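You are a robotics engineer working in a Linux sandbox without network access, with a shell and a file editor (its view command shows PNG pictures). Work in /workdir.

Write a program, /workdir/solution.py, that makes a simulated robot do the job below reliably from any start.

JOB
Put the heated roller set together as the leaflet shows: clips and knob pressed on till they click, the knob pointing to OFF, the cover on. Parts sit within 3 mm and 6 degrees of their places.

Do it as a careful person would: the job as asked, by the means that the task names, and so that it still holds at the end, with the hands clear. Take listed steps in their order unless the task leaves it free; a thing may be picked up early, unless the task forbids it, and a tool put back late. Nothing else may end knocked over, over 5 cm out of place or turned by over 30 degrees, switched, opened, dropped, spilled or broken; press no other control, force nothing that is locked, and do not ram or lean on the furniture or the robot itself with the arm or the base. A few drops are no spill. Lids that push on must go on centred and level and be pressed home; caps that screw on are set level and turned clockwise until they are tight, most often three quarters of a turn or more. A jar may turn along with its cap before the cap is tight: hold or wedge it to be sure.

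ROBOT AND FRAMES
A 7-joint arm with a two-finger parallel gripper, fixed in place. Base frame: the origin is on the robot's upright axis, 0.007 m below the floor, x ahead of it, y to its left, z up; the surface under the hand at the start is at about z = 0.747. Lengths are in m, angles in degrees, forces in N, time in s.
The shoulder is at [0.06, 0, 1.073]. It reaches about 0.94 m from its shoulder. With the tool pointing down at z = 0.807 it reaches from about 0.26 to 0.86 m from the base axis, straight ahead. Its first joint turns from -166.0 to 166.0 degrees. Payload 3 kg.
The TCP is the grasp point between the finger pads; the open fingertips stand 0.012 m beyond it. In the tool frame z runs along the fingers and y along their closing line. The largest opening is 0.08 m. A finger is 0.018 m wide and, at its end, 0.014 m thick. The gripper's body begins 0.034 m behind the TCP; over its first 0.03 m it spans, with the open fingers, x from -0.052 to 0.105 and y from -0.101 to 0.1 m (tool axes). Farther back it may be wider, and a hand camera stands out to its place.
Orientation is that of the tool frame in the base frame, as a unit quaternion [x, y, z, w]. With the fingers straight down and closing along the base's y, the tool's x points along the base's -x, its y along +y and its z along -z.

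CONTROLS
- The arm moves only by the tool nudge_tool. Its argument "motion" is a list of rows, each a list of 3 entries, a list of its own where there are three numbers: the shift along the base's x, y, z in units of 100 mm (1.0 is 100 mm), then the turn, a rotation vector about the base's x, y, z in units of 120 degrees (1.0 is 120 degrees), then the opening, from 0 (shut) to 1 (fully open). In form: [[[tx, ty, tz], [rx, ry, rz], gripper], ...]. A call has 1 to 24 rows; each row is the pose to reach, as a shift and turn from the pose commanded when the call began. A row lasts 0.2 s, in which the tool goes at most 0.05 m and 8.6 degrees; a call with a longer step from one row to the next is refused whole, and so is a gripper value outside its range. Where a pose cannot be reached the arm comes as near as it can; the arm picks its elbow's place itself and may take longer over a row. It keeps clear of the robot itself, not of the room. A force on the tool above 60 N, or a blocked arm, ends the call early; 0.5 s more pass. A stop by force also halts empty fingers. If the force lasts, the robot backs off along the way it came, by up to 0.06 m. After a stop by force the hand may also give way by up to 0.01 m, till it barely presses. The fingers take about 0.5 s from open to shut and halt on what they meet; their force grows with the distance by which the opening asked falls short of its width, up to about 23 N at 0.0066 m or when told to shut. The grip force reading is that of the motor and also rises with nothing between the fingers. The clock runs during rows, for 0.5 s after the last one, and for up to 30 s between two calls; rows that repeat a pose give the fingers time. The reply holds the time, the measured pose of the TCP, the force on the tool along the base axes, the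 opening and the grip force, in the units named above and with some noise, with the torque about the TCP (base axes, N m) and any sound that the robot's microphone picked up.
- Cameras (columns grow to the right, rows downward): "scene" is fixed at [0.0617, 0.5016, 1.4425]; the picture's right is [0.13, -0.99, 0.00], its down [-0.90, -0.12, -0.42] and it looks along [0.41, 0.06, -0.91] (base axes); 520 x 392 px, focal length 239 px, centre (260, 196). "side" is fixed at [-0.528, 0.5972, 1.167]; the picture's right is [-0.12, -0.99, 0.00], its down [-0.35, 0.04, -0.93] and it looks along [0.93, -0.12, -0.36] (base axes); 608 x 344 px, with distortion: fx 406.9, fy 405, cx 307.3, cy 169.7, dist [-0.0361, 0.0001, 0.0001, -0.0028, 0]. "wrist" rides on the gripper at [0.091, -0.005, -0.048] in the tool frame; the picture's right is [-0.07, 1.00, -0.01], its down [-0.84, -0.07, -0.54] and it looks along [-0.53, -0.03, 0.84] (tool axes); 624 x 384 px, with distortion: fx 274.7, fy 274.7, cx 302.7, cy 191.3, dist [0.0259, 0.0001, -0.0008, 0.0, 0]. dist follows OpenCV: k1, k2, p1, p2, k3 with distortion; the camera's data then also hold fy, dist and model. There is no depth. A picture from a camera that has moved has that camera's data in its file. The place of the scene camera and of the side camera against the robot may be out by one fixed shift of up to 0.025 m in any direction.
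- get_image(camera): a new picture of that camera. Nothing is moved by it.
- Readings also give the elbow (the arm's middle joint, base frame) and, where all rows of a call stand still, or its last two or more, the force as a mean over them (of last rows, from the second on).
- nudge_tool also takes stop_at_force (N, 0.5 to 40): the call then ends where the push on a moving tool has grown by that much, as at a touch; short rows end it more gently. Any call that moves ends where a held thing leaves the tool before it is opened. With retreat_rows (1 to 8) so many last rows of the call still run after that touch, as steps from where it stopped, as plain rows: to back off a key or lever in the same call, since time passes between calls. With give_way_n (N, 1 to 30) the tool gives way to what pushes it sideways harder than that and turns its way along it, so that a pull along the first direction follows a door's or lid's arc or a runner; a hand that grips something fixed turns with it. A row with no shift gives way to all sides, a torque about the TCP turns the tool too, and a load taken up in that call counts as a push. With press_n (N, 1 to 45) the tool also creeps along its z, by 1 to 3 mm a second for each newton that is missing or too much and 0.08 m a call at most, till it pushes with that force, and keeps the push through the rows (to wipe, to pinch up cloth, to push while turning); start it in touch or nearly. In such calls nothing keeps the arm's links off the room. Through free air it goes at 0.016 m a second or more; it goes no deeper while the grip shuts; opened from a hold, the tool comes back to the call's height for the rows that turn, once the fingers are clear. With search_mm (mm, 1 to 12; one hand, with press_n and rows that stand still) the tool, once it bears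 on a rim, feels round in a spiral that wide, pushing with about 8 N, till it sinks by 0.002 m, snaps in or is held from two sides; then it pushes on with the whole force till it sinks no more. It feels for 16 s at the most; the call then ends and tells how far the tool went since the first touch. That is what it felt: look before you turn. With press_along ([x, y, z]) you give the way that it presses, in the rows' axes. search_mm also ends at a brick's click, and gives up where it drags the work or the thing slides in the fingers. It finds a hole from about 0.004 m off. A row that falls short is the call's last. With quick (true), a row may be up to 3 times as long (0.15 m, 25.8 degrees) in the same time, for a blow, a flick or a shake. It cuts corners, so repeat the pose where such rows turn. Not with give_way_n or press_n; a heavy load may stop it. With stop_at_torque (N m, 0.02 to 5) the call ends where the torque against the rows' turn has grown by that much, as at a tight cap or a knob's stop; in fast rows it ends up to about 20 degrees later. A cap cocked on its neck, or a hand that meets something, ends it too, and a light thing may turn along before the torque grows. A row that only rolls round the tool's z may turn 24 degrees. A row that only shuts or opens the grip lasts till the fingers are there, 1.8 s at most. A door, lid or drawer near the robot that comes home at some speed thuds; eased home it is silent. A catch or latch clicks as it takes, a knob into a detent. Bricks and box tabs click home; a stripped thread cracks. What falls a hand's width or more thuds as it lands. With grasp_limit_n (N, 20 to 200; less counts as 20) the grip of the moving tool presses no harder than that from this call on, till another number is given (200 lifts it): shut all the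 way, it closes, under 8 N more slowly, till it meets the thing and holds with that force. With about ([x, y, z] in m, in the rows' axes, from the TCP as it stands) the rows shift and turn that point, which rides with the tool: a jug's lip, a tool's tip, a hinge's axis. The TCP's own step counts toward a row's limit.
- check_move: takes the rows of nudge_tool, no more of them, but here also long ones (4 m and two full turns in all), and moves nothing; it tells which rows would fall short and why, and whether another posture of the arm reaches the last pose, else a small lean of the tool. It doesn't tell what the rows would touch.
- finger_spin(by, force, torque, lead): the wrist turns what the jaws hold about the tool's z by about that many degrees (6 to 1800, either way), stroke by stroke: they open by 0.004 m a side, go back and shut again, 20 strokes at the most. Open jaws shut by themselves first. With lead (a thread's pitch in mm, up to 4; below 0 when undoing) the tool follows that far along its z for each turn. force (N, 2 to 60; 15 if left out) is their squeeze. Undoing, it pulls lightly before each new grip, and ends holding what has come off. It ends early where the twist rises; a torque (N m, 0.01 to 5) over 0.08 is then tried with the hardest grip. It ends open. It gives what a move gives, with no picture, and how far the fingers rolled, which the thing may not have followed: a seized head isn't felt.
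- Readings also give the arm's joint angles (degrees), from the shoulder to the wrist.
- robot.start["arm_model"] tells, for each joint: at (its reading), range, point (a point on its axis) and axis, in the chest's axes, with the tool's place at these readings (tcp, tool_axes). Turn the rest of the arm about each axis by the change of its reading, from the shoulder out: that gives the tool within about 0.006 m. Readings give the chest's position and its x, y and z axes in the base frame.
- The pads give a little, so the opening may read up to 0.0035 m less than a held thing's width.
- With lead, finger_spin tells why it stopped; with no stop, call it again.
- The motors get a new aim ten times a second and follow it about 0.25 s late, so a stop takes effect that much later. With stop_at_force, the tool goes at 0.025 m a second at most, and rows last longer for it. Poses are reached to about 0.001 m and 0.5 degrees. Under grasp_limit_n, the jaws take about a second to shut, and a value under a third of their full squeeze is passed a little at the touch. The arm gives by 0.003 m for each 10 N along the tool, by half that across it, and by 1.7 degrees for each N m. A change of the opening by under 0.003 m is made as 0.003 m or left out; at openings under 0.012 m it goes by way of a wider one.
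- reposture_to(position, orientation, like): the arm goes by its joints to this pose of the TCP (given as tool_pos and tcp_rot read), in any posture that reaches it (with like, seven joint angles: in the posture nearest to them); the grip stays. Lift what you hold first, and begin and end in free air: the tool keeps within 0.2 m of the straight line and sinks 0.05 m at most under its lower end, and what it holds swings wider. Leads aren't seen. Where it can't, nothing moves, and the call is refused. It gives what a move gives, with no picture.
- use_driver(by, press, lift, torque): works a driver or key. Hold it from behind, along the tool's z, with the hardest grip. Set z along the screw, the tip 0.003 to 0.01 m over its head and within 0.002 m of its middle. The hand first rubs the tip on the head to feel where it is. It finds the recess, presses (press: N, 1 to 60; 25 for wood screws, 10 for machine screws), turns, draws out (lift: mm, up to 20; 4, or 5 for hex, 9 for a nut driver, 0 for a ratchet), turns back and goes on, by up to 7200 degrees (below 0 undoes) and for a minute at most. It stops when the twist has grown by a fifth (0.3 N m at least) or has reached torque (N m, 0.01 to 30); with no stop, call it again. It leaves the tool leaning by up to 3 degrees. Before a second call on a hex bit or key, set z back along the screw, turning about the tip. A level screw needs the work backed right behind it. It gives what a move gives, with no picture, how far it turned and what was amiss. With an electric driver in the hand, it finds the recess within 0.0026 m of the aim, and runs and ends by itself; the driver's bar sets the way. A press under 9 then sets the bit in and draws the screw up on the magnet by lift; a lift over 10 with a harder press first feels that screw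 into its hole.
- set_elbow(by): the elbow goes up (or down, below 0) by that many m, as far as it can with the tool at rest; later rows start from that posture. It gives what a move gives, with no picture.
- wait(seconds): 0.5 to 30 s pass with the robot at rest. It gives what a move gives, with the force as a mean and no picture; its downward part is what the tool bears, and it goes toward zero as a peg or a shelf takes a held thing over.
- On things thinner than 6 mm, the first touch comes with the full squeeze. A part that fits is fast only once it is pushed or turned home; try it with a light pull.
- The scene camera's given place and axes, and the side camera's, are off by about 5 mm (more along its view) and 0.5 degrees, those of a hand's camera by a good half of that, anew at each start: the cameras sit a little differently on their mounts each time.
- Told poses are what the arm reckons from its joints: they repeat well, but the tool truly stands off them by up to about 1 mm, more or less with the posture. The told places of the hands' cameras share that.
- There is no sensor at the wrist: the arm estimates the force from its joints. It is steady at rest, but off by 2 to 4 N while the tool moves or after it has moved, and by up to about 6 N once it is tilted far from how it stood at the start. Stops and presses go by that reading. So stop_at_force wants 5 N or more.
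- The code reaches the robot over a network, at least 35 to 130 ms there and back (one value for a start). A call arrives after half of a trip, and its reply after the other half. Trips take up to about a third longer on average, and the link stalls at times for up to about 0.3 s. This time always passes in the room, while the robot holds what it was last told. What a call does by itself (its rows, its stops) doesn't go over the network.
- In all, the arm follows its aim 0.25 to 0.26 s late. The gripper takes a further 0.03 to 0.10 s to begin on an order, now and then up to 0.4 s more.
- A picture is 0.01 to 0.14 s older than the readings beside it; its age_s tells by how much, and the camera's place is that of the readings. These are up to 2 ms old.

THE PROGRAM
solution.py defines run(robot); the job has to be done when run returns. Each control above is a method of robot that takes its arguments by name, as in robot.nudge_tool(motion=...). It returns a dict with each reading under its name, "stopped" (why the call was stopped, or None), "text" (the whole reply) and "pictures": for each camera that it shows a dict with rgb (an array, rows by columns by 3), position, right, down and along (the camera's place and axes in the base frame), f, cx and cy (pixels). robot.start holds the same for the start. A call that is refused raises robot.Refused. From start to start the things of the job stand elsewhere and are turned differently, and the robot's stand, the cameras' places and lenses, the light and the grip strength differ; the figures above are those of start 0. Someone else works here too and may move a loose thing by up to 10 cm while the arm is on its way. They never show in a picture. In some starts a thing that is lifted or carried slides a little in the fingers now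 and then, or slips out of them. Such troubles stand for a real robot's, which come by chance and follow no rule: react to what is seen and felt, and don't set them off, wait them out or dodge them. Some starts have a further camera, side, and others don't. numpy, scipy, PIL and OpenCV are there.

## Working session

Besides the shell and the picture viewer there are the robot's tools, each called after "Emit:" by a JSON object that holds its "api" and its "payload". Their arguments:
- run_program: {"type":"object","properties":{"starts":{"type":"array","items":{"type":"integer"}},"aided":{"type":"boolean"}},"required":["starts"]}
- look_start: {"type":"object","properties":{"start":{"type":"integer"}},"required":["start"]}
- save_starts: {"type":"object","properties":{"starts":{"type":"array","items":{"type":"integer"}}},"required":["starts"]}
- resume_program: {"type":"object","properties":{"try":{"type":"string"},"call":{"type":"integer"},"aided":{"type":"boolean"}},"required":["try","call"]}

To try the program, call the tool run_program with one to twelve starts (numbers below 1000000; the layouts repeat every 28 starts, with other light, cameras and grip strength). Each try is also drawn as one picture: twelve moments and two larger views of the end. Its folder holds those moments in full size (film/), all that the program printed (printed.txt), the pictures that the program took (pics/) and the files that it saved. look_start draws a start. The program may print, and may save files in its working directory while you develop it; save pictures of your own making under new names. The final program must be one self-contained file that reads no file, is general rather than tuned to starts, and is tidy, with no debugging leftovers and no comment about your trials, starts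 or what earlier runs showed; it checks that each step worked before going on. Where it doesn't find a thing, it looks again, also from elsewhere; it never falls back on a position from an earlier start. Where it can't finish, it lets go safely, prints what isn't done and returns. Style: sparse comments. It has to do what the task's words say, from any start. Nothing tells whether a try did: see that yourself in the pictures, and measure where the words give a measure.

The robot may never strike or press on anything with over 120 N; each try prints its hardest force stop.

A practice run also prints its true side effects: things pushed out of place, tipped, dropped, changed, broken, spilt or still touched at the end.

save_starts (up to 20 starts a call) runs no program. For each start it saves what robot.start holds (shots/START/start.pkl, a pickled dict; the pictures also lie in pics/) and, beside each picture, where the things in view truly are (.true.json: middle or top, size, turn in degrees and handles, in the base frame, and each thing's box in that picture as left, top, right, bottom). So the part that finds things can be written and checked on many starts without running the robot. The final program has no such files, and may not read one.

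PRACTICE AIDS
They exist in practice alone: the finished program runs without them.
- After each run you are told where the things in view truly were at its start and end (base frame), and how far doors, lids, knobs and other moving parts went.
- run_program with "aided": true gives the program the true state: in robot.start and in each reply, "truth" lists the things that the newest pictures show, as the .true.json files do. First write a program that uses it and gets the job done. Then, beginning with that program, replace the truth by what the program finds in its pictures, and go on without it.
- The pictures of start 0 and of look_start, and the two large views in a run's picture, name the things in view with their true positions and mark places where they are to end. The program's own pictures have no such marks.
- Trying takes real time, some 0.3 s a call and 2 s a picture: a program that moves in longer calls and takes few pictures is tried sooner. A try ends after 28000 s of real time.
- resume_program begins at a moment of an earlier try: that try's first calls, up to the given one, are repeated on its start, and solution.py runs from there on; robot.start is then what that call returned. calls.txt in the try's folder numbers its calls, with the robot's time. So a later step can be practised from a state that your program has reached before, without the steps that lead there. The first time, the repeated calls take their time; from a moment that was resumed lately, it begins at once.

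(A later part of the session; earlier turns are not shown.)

View /workdir/tmp/a.png

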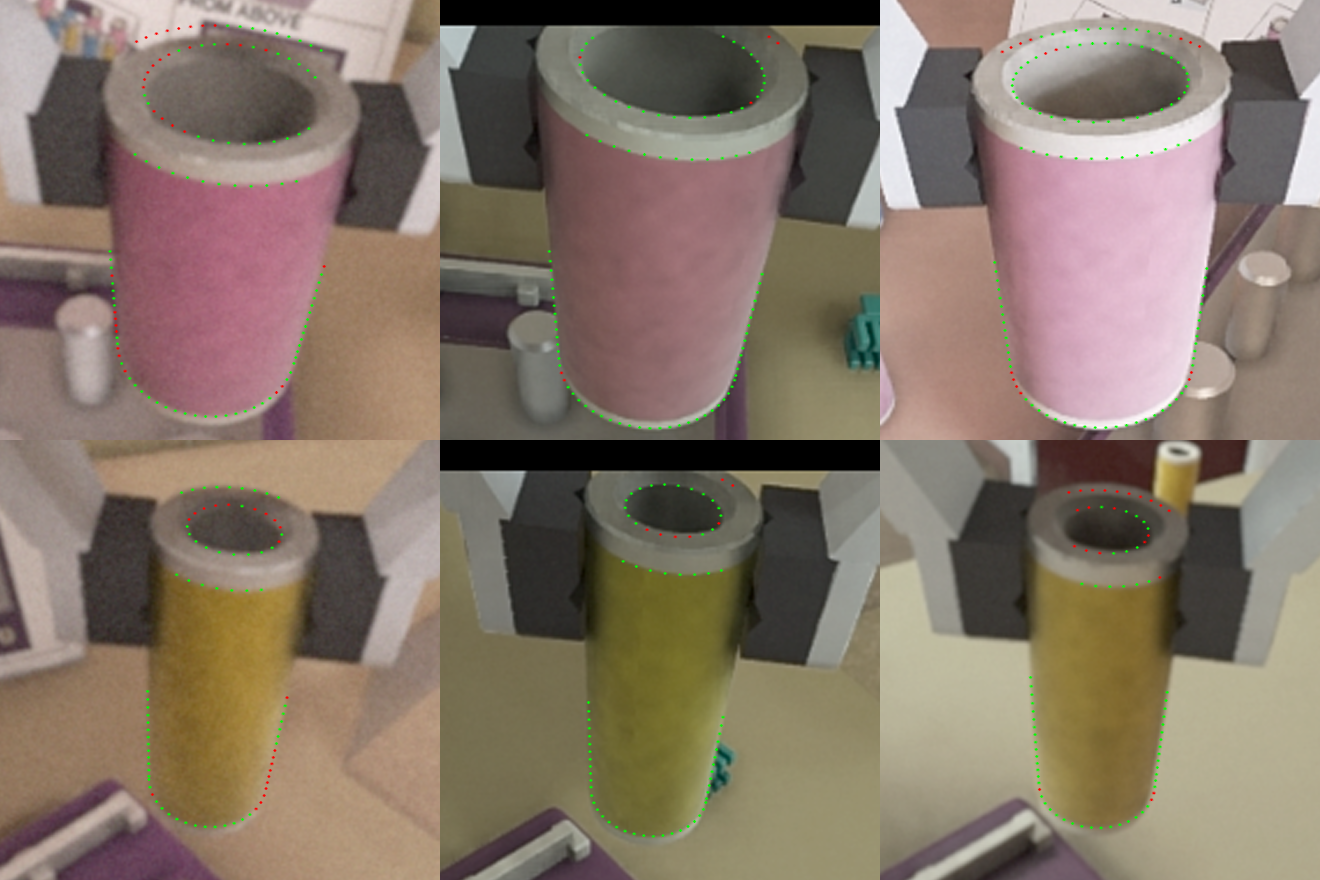

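```bash
cd /workdir; ls; ls dev dev/src; wc -l dev/src/*; cat dev/build.sh; cat dev/src/10_geom.py dev/src/20_models.py
```

```text
__pycache__
dev
pics
runs
shots
solution.py
start0
tmp
dev:
baseP.json
build.sh
cal.pkl
calall.py
col.pkl
col2.pkl
colstat.py
common.py
ds.py
fitbase.py
fitheld.py
fitparts.py
leafH.pkl
leafchk.py
leafpose.pkl
leafpose.py
show.py
src
t.py
tdet.py
wrap.py
x1.py
xlib.py

dev/src:
10_geom.py
20_models.py
30_vision.py
40_detect.py
50_arm.py
60_plan.py
70_job.py
  253 dev/src/10_geom.py
   38 dev/src/20_models.py
  232 dev/src/30_vision.py
  244 dev/src/40_detect.py
  137 dev/src/50_arm.py
  170 dev/src/60_plan.py
  323 dev/src/70_job.py
 1397 total
#!/bin/bash
# build.sh [final] [extra.py]
cd /workdir/dev
if [ "$1" = final ]; then cat src/*.py | grep -v '#D$' > ../solution.py; else cat src/*.py $1 wrap.py > ../solution.py; fi
python -m py_compile ../solution.py && wc -l ../solution.py
"""Assembles the heated roller set: rollers, clips, knob and cover, in the leaflet's order.

Every part is a small solid model that is fitted to the edges in the wrist camera's
pictures. The same models keep the hand clear of the things around it.
"""
import functools
import itertools

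import cv2
import numpy as np
from scipy.spatial.transform import Rotation

MM = 0.001
EYE = np.eye(3)
X, Y, Z = EYE
SHOULDER = np.array([0.06, 0.0, 1.073])


# ---------------------------------------------------------------- geometry

def first(pair):
    return pair[0]


def norm(v):
    return np.linalg.norm(v, axis=-1)


def unit(v):
    return v / (norm(v)[..., None] + 1e-12)


def dot(a, b):
    return np.sum(a * b, axis=-1)


def turn(rotvec):
    """The matrix of a rotation vector given in degrees."""
    return cv2.Rodrigues(np.radians(np.asarray(rotvec, float)))[0]


def rotvec(matrix):
    return Rotation.from_matrix(matrix).as_rotvec(degrees=True)


def swing(a, b):
    """The shortest rotation that takes direction a to direction b."""
    axis = np.cross(a, b)
    return turn(unit(axis) * np.degrees(np.arctan2(norm(axis), a @ b)))


def wrap(angle):
    return (angle + 180.0) % 360.0 - 180.0


def heading(v):
    return np.degrees(np.arctan2(v[1], v[0]))


def toward(angle):
    return np.array([np.cos(np.radians(angle)), np.sin(np.radians(angle)), 0.0])


def azimuth(p):
    return heading(p - SHOULDER)


def radius(p):
    return norm((p - SHOULDER)[..., :2])


def at_height(p, z):
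    return np.array([p[0], p[1], z])


def spread(limit, step):
    n = int(round(limit / step))
    return np.arange(-n, n + 1) * step


class Solid:
    """A box, or a cylinder along z, with rounded edges. Measures are given in mm."""

    def __init__(self, colour, centre, half, bevel, is_round):
        self.colour, self.is_round = colour, is_round
        self.centre, self.half, self.bevel = np.array(centre) * MM, np.array(half) * MM, bevel * MM

    def distance(self, points):
        q = np.abs(points - self.centre)
        if self.is_round:
            q = np.stack([np.hypot(q[:, 0], q[:, 1]), q[:, 2]], 1) - self.half[1:]
        else:
            q = q - self.half
        return norm(np.maximum(q, 0)) + np.minimum(q.max(1), 0)

    def hit(self, origin, rays):
        o = origin - self.centre
        rays = rays + 1e-12
        a, b = (-self.half - o) / rays, (self.half - o) / rays
        near, far = np.minimum(a, b).max(1), np.maximum(a, b).min(1)
        if self.is_round:
            flat = dot(rays[:, :2], rays[:, :2])
            mid = -(rays[:, :2] @ o[:2]) / flat
            room = mid ** 2 - (o[:2] @ o[:2] - self.half[0] ** 2) / flat
            chord = np.where(room > 0, np.sqrt(np.abs(room)), -1.0)
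            near, far = np.maximum(near, mid - chord), np.minimum(far, mid + chord)
        return np.where((near < far) & (near > 0), near, np.inf)

    def edges(self, spacing):
        """Rows of: a point on the core of an edge, and the normals of the two faces that meet there."""
        core, rows = self.half - self.bevel, []
        if self.is_round:
            count = max(12, int(2 * np.pi * self.half[0] / spacing))
            for k, end in itertools.product(range(count), (Z, -Z)):
                out = toward(360 * k / count)
                rows.append((self.centre + (out + end) * core, out, end))
            return rows
        for axis, sa, sb in itertools.product(range(3), (1, -1), (1, -1)):
            a, b = sa * EYE[axis - 1], sb * EYE[axis - 2]
            count = int(2 * core[axis] / spacing + 0.37)
            for k in range(count):
                along = EYE[axis] * ((2 * k + 1) / count - 1)
                rows.append((self.centre + (a + b + along) * core, a, b))
        return rows

    def flanks(self, eye, spacing):
        """Points and normals of the two lines along which a cylinder's side is seen edge on."""
        to_eye = (eye - self.centre) * [1, 1, 0]
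        count = int(2 * (self.half[2] - self.bevel) / spacing + 0.37)
        if not self.is_round or count == 0 or norm(to_eye) < 1.5 * self.half[0]:
            return np.zeros((0, 3)), np.zeros((0, 3))
        open_by = np.degrees(np.arccos(self.half[0] / norm(to_eye)))
        normals = np.repeat([toward(heading(to_eye) + s * open_by) for s in (1, -1)], count, 0)
        heights = np.tile((2 * np.arange(count) + 1) / count - 1, 2) * (self.half[2] - self.bevel)
        return self.centre + normals * self.half[0] + heights[:, None] * Z, normals


def box(colour, x, y, half_x, half_y, bottom, top, bevel=0.0):
    return Solid(colour, (x, y, (bottom + top) / 2), (half_x, half_y, (top - bottom) / 2), bevel, False)


def cylinder(colour, x, y, r, bottom, top, bevel=0.0):
    return Solid(colour, (x, y, (bottom + top) / 2), (r, r, (top - bottom) / 2), bevel, True)


def bounds(solids):
    return np.min([s.centre - s.half for s in solids], 0), np.max([s.centre + s.half for s in solids], 0)


class Shape:
    """Solids around an origin in the middle of the underside. Colours in `faint` give no edges."""

    def __init__(self, name, solids, spacing=2.0, faint=()):
        self.name, self.solids, self.spacing = name, solids, spacing * MM
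        self.colour, self.is_round = solids[0].colour, solids[0].is_round
        self.low, self.high = bounds(solids)
        low, high = bounds([s for s in solids if s.colour == self.colour])
        self.spot, self.spot_radius = (low + high) / 2, norm(high - low) / 2
        self.drawn = [k for k, s in enumerate(solids) if s.colour not in faint]
        rows = [(k, row) for k in self.drawn for row in solids[k].edges(self.spacing)]
        self.owner = np.array([k for k, _ in rows], int)
        self.rows = np.array([row for _, row in rows]).reshape(-1, 3, 3)
        self.bevel = np.array([solids[k].bevel for k in self.owner])

    def outline(self, eye):
        """Silhouette points, the same without rounding, outward normals, tangents and their solids."""
        core, a, b = self.rows.transpose(1, 0, 2)
        sharp = core + (a + b) * self.bevel[:, None]
        keep = (dot(a, sharp - eye) < 0) != (dot(b, sharp - eye) < 0)
        core, a, b, sharp = core[keep], a[keep], b[keep], sharp[keep]
        tangent = np.cross(a, b)
        normal = unit(np.cross(tangent, sharp - eye))
        normal *= np.sign(dot(normal, a + b))[:, None]
        pieces = [(core + normal * self.bevel[keep, None], sharp, normal, tangent, self.owner[keep])]
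        for k in self.drawn:
            p, n = self.solids[k].flanks(eye, self.spacing)
            pieces.append((p, p, n, np.tile(Z, (len(p), 1)), np.full(len(p), k)))
        return [np.concatenate(column) for column in zip(*pieces)]


class Body:
    """A shape with a pose and a scale."""

    def __init__(self, shape, p, R=EYE, scale=1.0):
        self.shape, self.p, self.R, self.scale = shape, np.asarray(p, float), R, scale

    def world(self, points):
        return self.p + self.scale * np.asarray(points) @ self.R.T

    def local(self, points):
        return (points - self.p) @ self.R / self.scale

    def carried(self, p, R):
        """This body, given in the frame (p, R), in the frame outside."""
        return Body(self.shape, p + R @ self.p, R @ self.R, self.scale)

    def within(self, p, R):
        return Body(self.shape, (self.p - p) @ R, R.T @ self.R, self.scale)

    def moved(self, shift, R=EYE, about=None):
        about = self.middle if about is None else about
        return Body(self.shape, about + shift + R @ (self.p - about), R @ self.R, self.scale)

    def distance(self, points):
        local = self.local(points)
        return self.scale * np.min([s.distance(local) for s in self.shape.solids], 0)

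    @property
    def middle(self):
        return self.world((self.shape.low + self.shape.high) / 2)

    @property
    def size(self):
        return (self.shape.high - self.shape.low) * self.scale

    def extent(self, direction):
        """How far it reaches from its middle in a direction."""
        half = np.abs(direction @ self.R) * self.size / 2
        return np.hypot(*half[:2]) + half[2] if self.shape.is_round else half.sum()

    @property
    def bottom(self):
        return self.middle[2] - self.extent(Z)

    @property
    def top(self):
        return self.middle[2] + self.extent(Z)

    @property
    def tilt(self):
        return np.degrees(np.arccos(np.clip(self.R[2, 2], -1, 1)))

    @property
    def spins(self):
        """Whether a turn about the vertical leaves its form as it is."""
        return self.shape.is_round and abs(self.R[2, 2]) > 0.9


def trace(bodies, origin, rays):
    """For each ray the distance to the first hit, the index of the body and the colour there."""
    depth, which = np.full(len(rays), np.inf), np.full(len(rays), -1)
    colour = np.full(len(rays), "", "U8")
    for k, body in enumerate(bodies):
        near = np.flatnonzero(norm(np.cross(rays, body.middle - origin)) < norm(body.size) / 2)
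        o, local = body.local(origin), rays[near] @ body.R
        for solid in body.shape.solids if len(near) else ():
            t = solid.hit(o, local) * body.scale
            first = t < depth[near]
            depth[near[first]], which[near[first]], colour[near[first]] = t[first], k, solid.colour
    return depth, which, colour



# ---------------------------------------------------------------- the parts, in mm at scale 1

TINTS = {"plum": (0.35, -1, 0.4), "pink": (0.8, -1, 0.2), "blue": (-0.25, -0.03, 0.28), "yellow": (0.5, 0.5, -1),
         "teal": (-0.22, 0.24, -0.02), "cream": (-0.4, 0.4, 0.5), "red": (1, -1.2, 0)}
ROLLER_RADII = {"pink": (19.0, 13.0), "blue": (15.5, 10.0), "yellow": (12.5, 7.0)}
POSTS = ([(c, 58 * k - 87, 54) for k, c in enumerate(("pink", "blue", "pink", "pink"))]
         + [(c, 47 * k - 94, -2) for k, c in enumerate(("yellow", "blue", "yellow", "blue", "yellow"))])
BAYS = [(44 * k - 96, -68) for k in range(4)]
SHAFT = (96, -66)
BODY_TOP, DECK_TOP, RAIL_TOP, COLLAR_TOP, SHAFT_TOP, POST_TOP = 31.1, 38.2, 44.4, 32.7, 42.7, 79.0

BASE = Shape("base", [box("plum", 0, 0, 129.7, 93.7, 0, BODY_TOP, 7), box("plum", 0, 26, 118, 57.5, 20, 37.5, 0.8),
                      box("grey", 0, 26, 114, 54, 37.5, DECK_TOP), box("cream", -30, -68.1, 88.3, 3, BODY_TOP, RAIL_TOP, 0.5),
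                      cylinder("cream", *SHAFT, 7.9, BODY_TOP, COLLAR_TOP, 0.3),
                      cylinder("steel", *SHAFT, 3.6, COLLAR_TOP, SHAFT_TOP, 0.2)]
             + [box("cream", 44 * k - 118, -68.1, 4.5, 8, BODY_TOP, 39.5, 1.6) for k in range(5)]
             + [cylinder("steel", x, y, ROLLER_RADII[c][1] - 0.6, 30, POST_TOP, 1.8) for c, x, y in POSTS], 3.1)
ROLLERS = {c: Shape(c + " roller", [cylinder(c, 0, 0, r, 3, 59.3, 0.2), cylinder("cream", 0, 0, r, 59.3, 61.4, 0.3),
                                    cylinder("bore", 0, 0, bore, 61.4, 61.5), cylinder("rim", 0, 0, r - 2, 0, 3)],
                    faint=("rim",)) for c, (r, bore) in ROLLER_RADII.items()}
CLIP = Shape("clip", [box("teal", 0, 0, 16.4, 10.6, 14.7, 19.6, 1.8)]
             + [box("teal", 0, 8.7 * s, 10.8, 1.8, 18.6, 33.9, 1.5) for s in (1, -1)]
             + [box("teal", 7.22 * k, 7.4 * s, 2, 3.1, 0, 15.7, 1.4) for s in (1, -1) for k in range(-2, 3)], 1.2)
KNOB = Shape("knob", [cylinder("cream", 0, 0, 14, 0, 16, 1)], 1.5)
COVER = Shape("cover", [box("plum", 0, 0, 29, 6.3, 80, 100, 2), box("clear", 0, 0, 122.6, 62.6, 0, 80, 1.5)], 3.1)
PARTS = {COVER: 1, CLIP: 4, **{shape: 3 for shape in ROLLERS.values()}, KNOB: 1}


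def hand_solids(gap):
    """The hand in the tool frame: fingertips, fingers, body, rear box, stalk and camera."""
    y = gap / 2 / MM
    return ([box("hand", 0, s * (y + 7), 9, 7, -7, 12) for s in (1, -1)]
            + [box("hand", 0, s * (y + 16), 10.5, 10.5, -36, -7) for s in (1, -1)]
            + [box("hand", 0, 0, 20, 101, -60, -35), box("hand", 0, 0, 30, 104, -104, -60),
               box("hand", -37, 0, 15, 19, -92, -46), box("hand", 55, 0, 25, 8, -100, -68),
               box("hand", 92, 0, 19, 21, -90, -42)])
```

```bash
cd /workdir; cat dev/src/30_vision.py
```

```text
# ---------------------------------------------------------------- pictures

def sample(image, uv, nearest=False):
    uv = np.asarray(uv, np.float32)
    flat = uv.reshape(-1, 2)
    padded = np.resize(flat, (len(flat) // 1024 + 1, 1024, 2))
    out = cv2.remap(image, padded, None, cv2.INTER_NEAREST if nearest else cv2.INTER_LINEAR)
    return out.reshape((-1,) + image.shape[2:])[:len(flat)].reshape(uv.shape[:-1] + image.shape[2:])


class View:
    """A picture with its camera. A wrist picture also knows the tool's pose and what the hand hides."""

    def __init__(self, picture, tool=None, gap=0.0):
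        self.rgb = np.asarray(picture["rgb"], np.float32)
        self.told = (np.array(picture["position"], float), Rotation.from_matrix(
            np.array([picture[k] for k in ("right", "down", "along")], float).T).as_matrix())
        self.eye, self.axes = self.told
        self.focal = np.array([picture["f"], picture.get("fy", picture["f"])])
        self.centre = np.array([picture["cx"], picture["cy"]]) - 0.5
        self.dist = np.array(picture.get("dist", np.zeros(5)), float)
        self.tool = tool
        self.clear = np.zeros(self.rgb.shape[:2], np.float32)
        self.clear[3:-3, 3:-3] = 1
        for solid in hand_solids(gap)[:5] if tool else ():
            corners = solid.centre + (solid.half + 0.0025) * np.array(list(itertools.product((1, -1), repeat=3)))
            points = self.project(tool[0] + corners @ tool[1].T)
            cv2.fillConvexPoly(self.clear, cv2.convexHull(points.astype(np.int32)), 0)
        soft = cv2.GaussianBlur(self.rgb, (0, 0), 0.7)
        self.logs = np.log(soft + 14)
        logs = self.logs - 0.65 * self.logs.mean(2, keepdims=True)
        gx, gy = (cv2.Sobel(logs, cv2.CV_32F, k, 1 - k, scale=1 / 8) for k in (1, 0))
        self.tensor = np.dstack([dot(gx, gx), dot(gx, gy), dot(gy, gy)])

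    def remount(self, mount):
        """Applies the camera's mounting error: a shift and a rotation vector in the tool frame."""
        self.eye = self.told[0] + self.tool[1] @ mount[:3]
        self.axes = turn(self.tool[1] @ mount[3:]) @ self.told[1]

    def project(self, points):
        q = (points - self.eye.astype(points.dtype)) @ self.axes.astype(points.dtype)
        x, y = (q[..., k] / np.maximum(q[..., 2], 0.005) for k in (0, 1))
        k1, k2, p1, p2, k3 = self.dist.tolist()
        r = np.minimum(x * x + y * y, 2.6)
        gain = 1 + r * (k1 + r * (k2 + r * k3)) + 2 * (p1 * np.clip(y, -2, 2) + p2 * np.clip(x, -2, 2))
        return np.stack([x * gain + p2 * r, y * gain + p1 * r], -1) * self.focal + self.centre

    def shows(self, points):
        return sample(self.clear, self.project(points)) > 0.99

    def tint(self, colour):
        """A picture that is bright where the colour prevails."""
        return self.logs @ np.array(TINTS[colour], np.float32)

    def contrast(self, uv, normal):
        """The strength of an edge across `normal` at these pixels."""
        t = sample(self.tensor, uv)
        nx, ny = normal[..., 0], normal[..., 1]
        across = np.maximum(t[..., 0] * nx * nx + 2 * t[..., 1] * nx * ny + t[..., 2] * ny * ny, 0)
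        return across ** 1.5 / (t[..., 0] + t[..., 2] + 1e-9)


def opaque(bodies):
    return [b for b in bodies if b.shape is not COVER]


class Outline:
    """The edges of a body that a view should show, given the other bodies."""

    def __init__(self, view, body, others=()):
        local, sharp, normal, tangent, owner = body.shape.outline(body.local(view.eye))
        points, sharp, normal = body.world(local), body.world(sharp), normal @ body.R.T
        colour = np.array([s.colour for s in body.shape.solids])[owner]
        distance = norm(points - view.eye)
        pixel = normal * distance[:, None] / view.focal[0]
        bodies = [body] + opaque(others)
        _, which, inside = trace(bodies, view.eye, unit(points - 0.8 * pixel - view.eye))
        depth, _, outside = trace(bodies, view.eye, unit(sharp + 1.5 * pixel - view.eye))
        keep = (which == 0) & (inside == colour) & (outside != colour) & (depth > distance - 0.012)
        self.whole = max(1, np.sum(keep | (which > 0)))
        keep &= view.shows(points)
        self.view, self.local = view, local[keep]
        self.usual = np.where(colour[keep] == "clear", 0.012, 0.03)
        self.uv = view.project(points[keep])
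        along = view.project(points[keep] + 1e-4 * tangent[keep] @ body.R.T) - self.uv
        self.normal = unit(along[:, ::-1] * [1, -1])
        self.normal *= np.sign(dot(self.normal, view.project((points + pixel)[keep]) - self.uv))[:, None]

    def match(self, reach):
        """The nearest strong edge across each sample, within `reach` pixels, and its weight."""
        steps = spread(reach + 2, 0.25)
        line = self.uv[:, None] + steps[:, None] * self.normal[:, None]
        sideways = self.normal[:, None, ::-1] * [1, -1]
        strength = sum(self.view.contrast(line + k * sideways, self.normal[:, None]) for k in (-1, 0, 1)) / 3
        peak = (strength >= np.roll(strength, 1, 1)) & (strength > np.roll(strength, -1, 1)) & (np.abs(steps) <= reach)
        evidence = peak * strength / (strength + self.usual[:, None])
        best = np.argmax(evidence * np.exp(-0.4 * (steps / reach) ** 2), 1)
        rgb = sum(sample(self.view.rgb, line + k * sideways) for k in (-1, 0, 1))
        rgb -= 0.5 * rgb.mean(2, keepdims=True)
        slope = norm(np.roll(rgb, 2, 1) - np.roll(rgb, -2, 1))[:, 2:-2] ** 2 + 1e-6
        offset = steps[best]
        for _ in range(3):
            pull = slope * np.exp(-0.5 * (steps[2:-2] - offset[:, None]) ** 2)
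            offset = pull @ steps[2:-2] / pull.sum(1)
        return offset, evidence[np.arange(len(best)), best]

    def equations(self, body, offset, weight, reach):
        """Robustly weighted misses in pixels, the points, and the misses' gradients by the points."""
        points = body.world(self.local)
        uv = self.view.project(points)
        miss = dot(uv - self.uv, self.normal) - offset
        slope = np.stack([dot(self.view.project(points + 1e-5 * e) - uv, self.normal) for e in EYE], 1) / 1e-5
        w = weight / np.sqrt(1 + (miss / (0.25 * reach)) ** 2)
        return w * miss, points, w[:, None] * slope

    def quality(self):
        """The share of the visible edges that the picture confirms."""
        if len(self.uv) < 12:
            return 0.0
        offset, weight = self.match(2.0)
        return float(np.mean((np.abs(offset) < 1.2) & (weight > 0.3)))


def twist_rows(slope, arm, frame):
    return np.hstack([slope @ frame, np.radians(np.cross(arm, slope) @ frame)])


def fit(views, body, others, shift, angle, frame=EYE, about=None, reaches=(4.0, 2.5, 2.0)):
    """Fits a body to the edges. `shift` and `angle` tell how far it may be off along the frame's axes."""
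    about = body.middle if about is None else about
    sigma, x, start = np.concatenate([shift, angle]), np.zeros(6), body
    for reach in reaches:
        outlines = [o for o in (Outline(v, body, others) for v in views) if len(o.uv) >= 8]
        matches = [o.match(reach) for o in outlines]
        for _ in range(4):
            H, g = np.eye(6), x.copy()
            for outline, match in zip(outlines, matches):
                miss, points, slope = outline.equations(body, *match, reach)
                J = twist_rows(slope, points - about, frame) * sigma
                H, g = H + J.T @ J, g + J.T @ miss
            x = x - np.linalg.solve(H, g)
            body = start.moved(frame @ (x * sigma)[:3], turn(frame @ (x * sigma)[3:]), about)
    return body


def lattice(limit, step, a=X, b=Y):
    u = spread(limit, step)
    return (u[:, None, None] * a + u[None, :, None] * b).reshape(-1, 3)


class Template:
    """Scores poses near a body's own by its edges and by the contrast of its colour."""

    def __init__(self, view, body, others):
        self.view, self.body, self.tint = view, body, view.tint(body.shape.colour)
        outline = Outline(view, body, others)
        few = slice(None, None, len(outline.uv) // 200 + 1)
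        self.edges, self.normal = body.world(outline.local[few]), np.float32(outline.normal[few])
        self.usual = np.float32(outline.usual[few])
        centre, size = body.world(body.shape.spot), 1.15 * body.shape.spot_radius
        side = unit(np.cross(centre - view.eye, view.axes[:, 1]))
        grid = lattice(size, size / 12, side, unit(np.cross(centre - view.eye, side)))
        rays = unit(centre + grid[norm(grid) <= size] - view.eye)
        depth, which, colour = trace([body] + opaque(others), view.eye, rays)
        depth = np.where(which == 0, depth, norm(centre - view.eye))
        self.points = (view.eye + rays * depth[:, None])[which <= 0]
        self.inside = (colour == body.shape.colour)[which <= 0].astype(np.float32)

    def scores(self, shifts, R):
        view, middle = self.view, self.body.middle

        def pixels(points):
            uv = view.project((middle + (points - middle) @ R.T).astype(np.float32) + np.float32(shifts)[:, None])
            return uv, sample(view.clear, uv, nearest=True)

        uv, seen = pixels(self.edges)
        strength = view.contrast(uv, self.normal)
        edges = np.sum(seen * strength / (strength + self.usual), 1) / (0.7 * seen.sum(1) + 0.3 * len(self.edges) + 1)
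        uv, seen = pixels(self.points)
        w = seen / (seen.sum(1, keepdims=True) + 1e-6)
        a, b = (x - dot(w, x)[:, None] for x in (sample(self.tint, uv), self.inside))
        return edges + dot(w * a, b) / np.sqrt((dot(w * a, a) + 0.0004) * (dot(w * b, b) + 0.01))

    def best(self, shifts, turns=(EYE,)):
        scores = np.array([self.scores(shifts, R) for R in turns])
        k, n = np.unravel_index(np.argmax(scores), scores.shape)
        return scores[k, n], self.body.moved(shifts[n], turns[k])


def home_in(view, body, others, shift, angle, depth=0.0, frame=EYE):
    """Searches in the frame's plane in ever finer steps, also along the line of sight if a depth is given."""
    while True:
        along = [unit(body.middle - view.eye) * d for d in spread(depth, depth / 2)] if depth else [0 * Z]
        shifts = np.concatenate([lattice(shift, shift / 3, frame[:, 0], frame[:, 1]) + d for d in along])
        turns = [turn(frame[:, 2] * a) for a in spread(angle, angle / 3)] if angle else [EYE]
        score, body = Template(view, body, others).best(shifts, turns)
        if shift < 0.003:
            return score, body
        shift, angle, depth = 0.4 * shift, 0.4 * angle, 0.5 * depth


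def calibrate(views, base):
    """Finds the base's pose and scale together with the camera's mounting error."""
    count = len(views)
    sigma = np.array([0.02] * 3 + [0.02, 0.02, 10, 0.04] + [0.003] * 3 + [0.4] * 3 + ([0.0002] * 3 + [0.02] * 3) * count)
    x, start = np.zeros(len(sigma)), base
    seen_as = [home_in(v, base, (), 0.018, 4, 0.02)[1] for v in views]
    seen_as = [fit([v], b, (), [0.006] * 3, [0.3, 0.3, 3], reaches=(6.0, 4.0, 3.0)) for v, b in zip(views, seen_as)]
    for reach in (3.0, 2.5, 2.0, 2.0):
        outlines = [Outline(v, b) for v, b in zip(views, seen_as)]
        matches = [o.match(reach) for o in outlines]
        for step in range(6):
            value = x * sigma
            base = Body(BASE, start.p + value[:3], turn(value[3:6]) @ start.R, start.scale * (1 + value[6]))
            mount = value[7:13]
            H, g = np.eye(len(x)), x.copy()
            for k, (outline, match) in enumerate(zip(outlines, matches)):
                view, own = outline.view, slice(13 + 6 * k, 19 + 6 * k)
                view.remount(mount)
                seen_as[k] = base.moved(value[own][:3], turn(value[own][3:]), view.eye)
                miss, points, slope = outline.equations(seen_as[k], *match, reach if step else 40.0)
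                J = np.zeros((len(miss), len(x)))
                J[:, :6], J[:, 6] = twist_rows(slope, points - base.p, EYE), dot(slope, points - base.p)
                J[:, 7:13] = -twist_rows(slope, points - view.eye, view.tool[1])
                J[:, own] = twist_rows(slope, points - view.eye, EYE)
                H, g = H + (J * sigma).T @ (J * sigma), g + (J * sigma).T @ miss
            x = x - np.linalg.solve(H, g)
    return base, mount, min(Outline(v, b).quality() for v, b in zip(views, seen_as))
```

```bash
cd /workdir; cat dev/src/40_detect.py
```

```text
# ---------------------------------------------------------------- finding things

def rest_poses(shape, any_way):
    """The ways in which a shape usually lies on a flat top, or all of them."""
    if shape is CLIP:
        ways = [(X * 90, 360), (X * 0, 180), (X * 180, 180), (Y * 90, 360)]
    elif shape.is_round:
        ways = [(X * 0, 1), (X * 90, 360)] + [(X * 180, 1)] * (shape is KNOB)
    else:
        ways = [(X * 0, 360 if shape is BASE else 180)]
    return [turn(Z * yaw) @ turn(way) for way, span in (ways if any_way else ways[:1]) for yaw in range(0, span, 20)]


def resting(body, floor):
    return body.moved(Z * (floor - body.bottom))


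def seeds(view, shape, floor, known, allowed):
    """Rays toward the spots of a shape's colour that no known body explains, the clearest first."""
    height = floor + shape.spot[2]
    ahead = view.eye + view.axes[:, 2] * (height - view.eye[2]) / min(view.axes[2, 2], -0.5)
    grid = at_height(ahead, height) + lattice(1.4 * abs(view.eye[2] - height) + 0.05, shape.spot_radius / 12)
    grid = np.float32(grid.reshape(round(len(grid) ** 0.5), -1, 3))
    uv = view.project(grid)
    seen = sample(view.clear, uv, nearest=True)
    found = []
    for colour, width in [("red", 1.5)] * (shape is KNOB) + [(shape.colour, 4.0)]:
        tint = sample(view.tint(colour), uv) * seen
        inner, outer = (cv2.GaussianBlur(tint, (0, 0), s) / (cv2.GaussianBlur(seen, (0, 0), s) + 1e-4)
                        for s in (width, 3 * width))
        spot = (inner - outer) * seen
        peaks = (spot == cv2.dilate(spot, np.ones((13, 13)))) & (spot > 0.015) & allowed(grid)
        rays = unit(grid[peaks][np.argsort(-spot[peaks])] - view.eye)
        _, which, hit = trace(known, view.eye, rays)
        found += list(rays[(which < 0) | (hit == "clear")][:5])
    return found


def guess(view, shape, ray, floor, scale, known, any_way=False):
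    """The resting pose of a shape that best explains what is seen along a ray, after its score."""
    reach = 0.5 * shape.spot_radius
    tried = []
    for R in rest_poses(shape, any_way):
        body = resting(Body(shape, np.zeros(3), R, scale), floor)
        spot = body.world(shape.spot)
        body = body.moved(view.eye + ray * (spot[2] - view.eye[2]) / ray[2] - spot)
        tried.append(Template(view, body, known).best(lattice(reach, reach / 7)))
    tried = sorted(tried, key=first, reverse=True)[:3]
    if tried[0][0] < 0.55:
        return tried[0]
    depth = 0.03 if shape is BASE else 0
    return max((home_in(view, b, known, 0.3 * reach, 0 if b.spins else 12, depth) for _, b in tried), key=first)


def settle(views, body, others):
    """Fits a body that rests on a known level."""
    return fit(views, body, others, [0.004, 0.004, 1e-6], [1e-3, 1e-3, 1e-3 if body.spins else 5])


def evidence(views, body, others):
    """The share of a body's edges that is confirmed by the views that show it. None if none does."""
    outlines = [Outline(v, body, others) for v in views]
    shown = [o for o in outlines if len(o.uv) >= max(12, 0.45 * o.whole)]
    return np.average([o.quality() for o in shown], weights=[len(o.uv) for o in shown]) if shown else None


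def pointed(view, knob):
    """The knob turned so that its y runs along the red pointer. None if no pointer shows."""
    face = lattice(0.013, 0.00025)
    face = face[norm(face) < 0.0125]
    points = knob.world(face + KNOB.high[2] * Z)
    seen = view.shows(points)
    if seen.mean() < 0.5:
        return None
    face, red = face[seen], sample(view.tint("red"), view.project(points[seen]))
    red -= np.median(red)
    weight = np.clip(red / (red.max() + 1e-6), 0.25, 0.7) - 0.25
    if red.max() < 0.15 or weight.mean() > 0.12:
        return None
    centre = np.average(face, 0, weight)
    sizes, axes = np.linalg.eigh(np.cov(face.T, aweights=weight))
    if norm(centre) > 0.006 or sizes[2] < 1.3 * sizes[1]:
        return None
    along = axes[:, 2] * np.sign(axes[:, 2] @ centre / 0.002 + weight @ ((face - centre) @ axes[:, 2]) ** 3
                                 / (0.4 * weight.sum() * sizes[2] ** 1.5))
    return Body(KNOB, knob.p, knob.R @ turn(Z * (heading(along) - 90)), knob.scale)


def find_base(view, floor, scale):
    for ray in seeds(view, BASE, floor, [], lambda p: (radius(p) > 0.3) & (radius(p) < 0.95)):
        score, base = guess(view, BASE, ray, floor, scale, [])
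        if score > 1.15:
            base = fit([view], base, (), [0.02] * 3, [0.01, 0.01, 3])
            if (evidence([view], base, ()) or 0) > 0.6:
                return base
    return None


class Ground:
    """A map of the open table, and of the leaflet and other clutter that rise behind it."""

    CELL, SPAN = 0.01, 1.25

    def __init__(self, views, base):
        self.height = base.p[2]
        grid = at_height(SHOULDER, self.height) + lattice(self.SPAN, self.CELL)
        self.grid = grid.reshape(round(len(grid) ** 0.5), -1, 3)
        beside = np.abs(base.distance(grid) - 0.035).reshape(self.grid.shape[:2]) < 0.015
        self.bare = np.zeros_like(beside)
        for view in sorted(views, key=lambda v: norm(v.eye - base.p)):
            rough = cv2.blur(np.sqrt(view.tensor[..., 0] + view.tensor[..., 2]), (4, 4))
            smooth = (rough < 0.004 + 1.4 * np.percentile(rough, 20)) & (view.clear > 0)
            count, labels = cv2.connectedComponents(cv2.erode(np.uint8(smooth), np.ones((3, 3))), connectivity=4)
            labels = sample(np.float32(labels), view.project(self.grid), nearest=True).astype(int)
            votes = np.bincount(labels[self.bare | beside & (radius(self.grid) < radius(base.p))], minlength=count)
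            self.bare |= (votes[labels] >= 25) & (labels > 0)
        self.explain([base])

    def explain(self, bodies):
        """Counts the places of these bodies as open table."""
        for body in bodies:
            self.bare |= body.distance(self.grid.reshape(-1, 3)).reshape(self.bare.shape) < 0.02
        disc = cv2.getStructuringElement(cv2.MORPH_ELLIPSE, (17, 17))
        clutter = cv2.dilate(cv2.morphologyEx(np.uint8(~self.bare), cv2.MORPH_OPEN, disc), np.ones((3, 3))) & ~self.bare
        inside, outside = (cv2.distanceTransform(m, cv2.DIST_L2, 5) * self.CELL for m in (clutter, 1 - clutter))
        behind = np.any([self.read(np.float32(self.bare), SHOULDER + k * (self.grid - SHOULDER))
                         for k in (0.6, 0.7, 0.8, 0.9)], 0)
        self.margins, self.rise = outside - inside, np.float32(1.7 * (inside * behind - 0.015))

    def read(self, layer, points):
        return sample(layer, ((points - SHOULDER)[..., 1::-1] + self.SPAN) / self.CELL)

    def margin(self, points):
        """How far inside the open table these points are."""
        return self.read(self.margins, points)

    def clearance(self, points):
        rise = self.read(self.rise, points)
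        return np.min(0.5 * (points[:, 2] - self.height - rise), where=rise > 0, initial=1.0)


class Scene:
    """What is known of the set. Mounted parts are kept in the base's frame, a held one in the tool's."""

    def __init__(self, base, ground):
        self.base, self.ground = base, ground
        self.loose, self.mounted, self.held = [], [], None
        self.last_lost = base.p

    def on_base(self, body):
        return body.carried(self.base.p, self.base.R)

    def bodies(self, without=None, view=None):
        held = [self.held.carried(*view.tool)] if self.held and view else []
        return [b for b in [self.base] + [self.on_base(m) for m in self.mounted] + self.loose + held if b is not without]

    def missing(self):
        shapes = [b.shape for b in self.loose + self.mounted + [self.held] if b]
        return {shape: n - shapes.count(shape) for shape, n in PARTS.items() if shapes.count(shape) < n}

    def replace(self, old, new):
        self.loose = [b for b in self.loose if b is not old] + ([new] if new else [])

    def search(self, views, any_way):
        """Looks for the missing parts in these views."""
        for shape, count in self.missing().items():
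            known, found = self.bodies(view=views[-1]), []
            for view in views:
                sure = [b for score, b in found if score > 2.2]
                for ray in seeds(view, shape, self.ground.height, known + sure,
                                 lambda p: self.ground.margin(p) > -0.015 - shape.high[0]):
                    score, body = guess(view, shape, ray, self.ground.height, self.base.scale, known, any_way)
                    if score < 1.0:
                        continue
                    body = settle([view], body, known)
                    proof = evidence(views, body, known) or 0
                    if shape is KNOB and body.spins:
                        upright = resting(Body(KNOB, body.p, EYE, body.scale), body.bottom)
                        body = pointed(view, upright) or (any_way and upright.moved(0 * Z, turn(X * 180)))
                    if body and proof > 0.5:
                        found.append((score + proof, body))
            for score, body in sorted(found, key=first, reverse=True):
                if count and min(b.distance(body.middle[None])[0] for b in self.bodies()) > 0.005:
                    note('found', shape.name, round(score, 2), body)  #D
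                    self.loose.append(body)
                    count -= 1

    def follow_base(self, view):
        """Updates the base from a view that shows it. False if it is no longer there."""
        others = self.bodies(self.base, view)
        if len(Outline(view, self.base, others).uv) < 120:
            return True
        for shift, yaw in ((0, 0), (0.015, 5), (0.05, 15), (0.11, 30)):
            base = home_in(view, self.base, others, shift, yaw)[1] if shift else self.base
            around = [m.carried(base.p, base.R) for m in self.mounted] + others[len(self.mounted):]
            base = settle([view], base, around)
            outline = Outline(view, base, around)
            if shift: note('base lost', shift, len(outline.uv), outline.quality())  #D
            if len(outline.uv) >= 80 and outline.quality() > 0.55:
                self.base = base
                return True
        return False

    def follow(self, view, body):
        """A loose body as a view shows it now. None if it is no longer there."""
        others = self.bodies(body, view)
        outline = Outline(view, body, others)
        if (norm(body.middle - view.eye) > 0.42 or len(outline.uv) < 0.7 * outline.whole
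                or not view.shows(body.world(body.shape.spot))):
            return body
        score, seen = home_in(view, body, others, 0.006, 0 if body.spins else 6)
        seen = settle([view], seen, others)
        if score < 0.9 or Outline(view, seen, others).quality() < 0.4:
            note('lost', body.shape.name, round(score, 2), round(Outline(view, seen, others).quality(), 2), body)  #D
            self.last_lost = body.middle
            return None
        return seen.shape is KNOB and seen.tilt < 10 and pointed(view, seen) or seen

    def follow_held(self, view, doubt=False):
        """Updates the held part. It is taken to sit as it was gripped unless the view speaks against that."""
        (p, R), others = view.tool, self.bodies()
        body = self.held.carried(p, R)
        firm = fit([view], body, others, [0.001, 0.0004, 0.00005], [0.1, 0.1, 0.1], R, p, (7.0, 4.0, 2.5))
        slid = home_in(view, body, others, 0.009, 4 if body.shape is COVER else 15, frame=R[:, [2, 0, 1]])[1]
        fits = [firm] + [fit([view], b, others, [0.003, 0.0004, 0.003], [0.1, 4, 0.1], R, p) for b in (firm, slid)]
        quality = [Outline(view, b, others).quality() for b in fits]
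        note('held', *[x for b in fits for x in ((b.p - body.p) @ R / MM, round(rotvec(b.R @ body.R.T) @ R[:, 1], 1))], np.round(quality, 2).tolist())  #D
        best = np.argmax(np.add(quality, [0.03 if doubt else 0.17, 0.05, 0]))
        if quality[best] > 0.3:
            self.held = fits[best].within(p, R)

    def seated(self, view, seat):
        """Whether a view shows a part on this seat."""
        goal = self.on_base(seat)
        others = [b for b in self.bodies() if norm(b.p - goal.p) > 0.001]
        score, body = home_in(view, goal, others, 0.002, 0)
        body = settle([view], body, others)
        if seat.shape is KNOB:
            body = pointed(view, body)
        note('seated', round(score, 2), body and ((body.p - goal.p) @ goal.R / MM), body and rotvec(body.R @ goal.R.T)[2], body and Outline(view, body, others).quality())  #D
        return bool(body and score > 0.7 and norm(body.p - goal.p) < 0.003 and norm(rotvec(body.R @ goal.R.T)) < 6
                    and Outline(view, body, others).quality() > 0.35)
```

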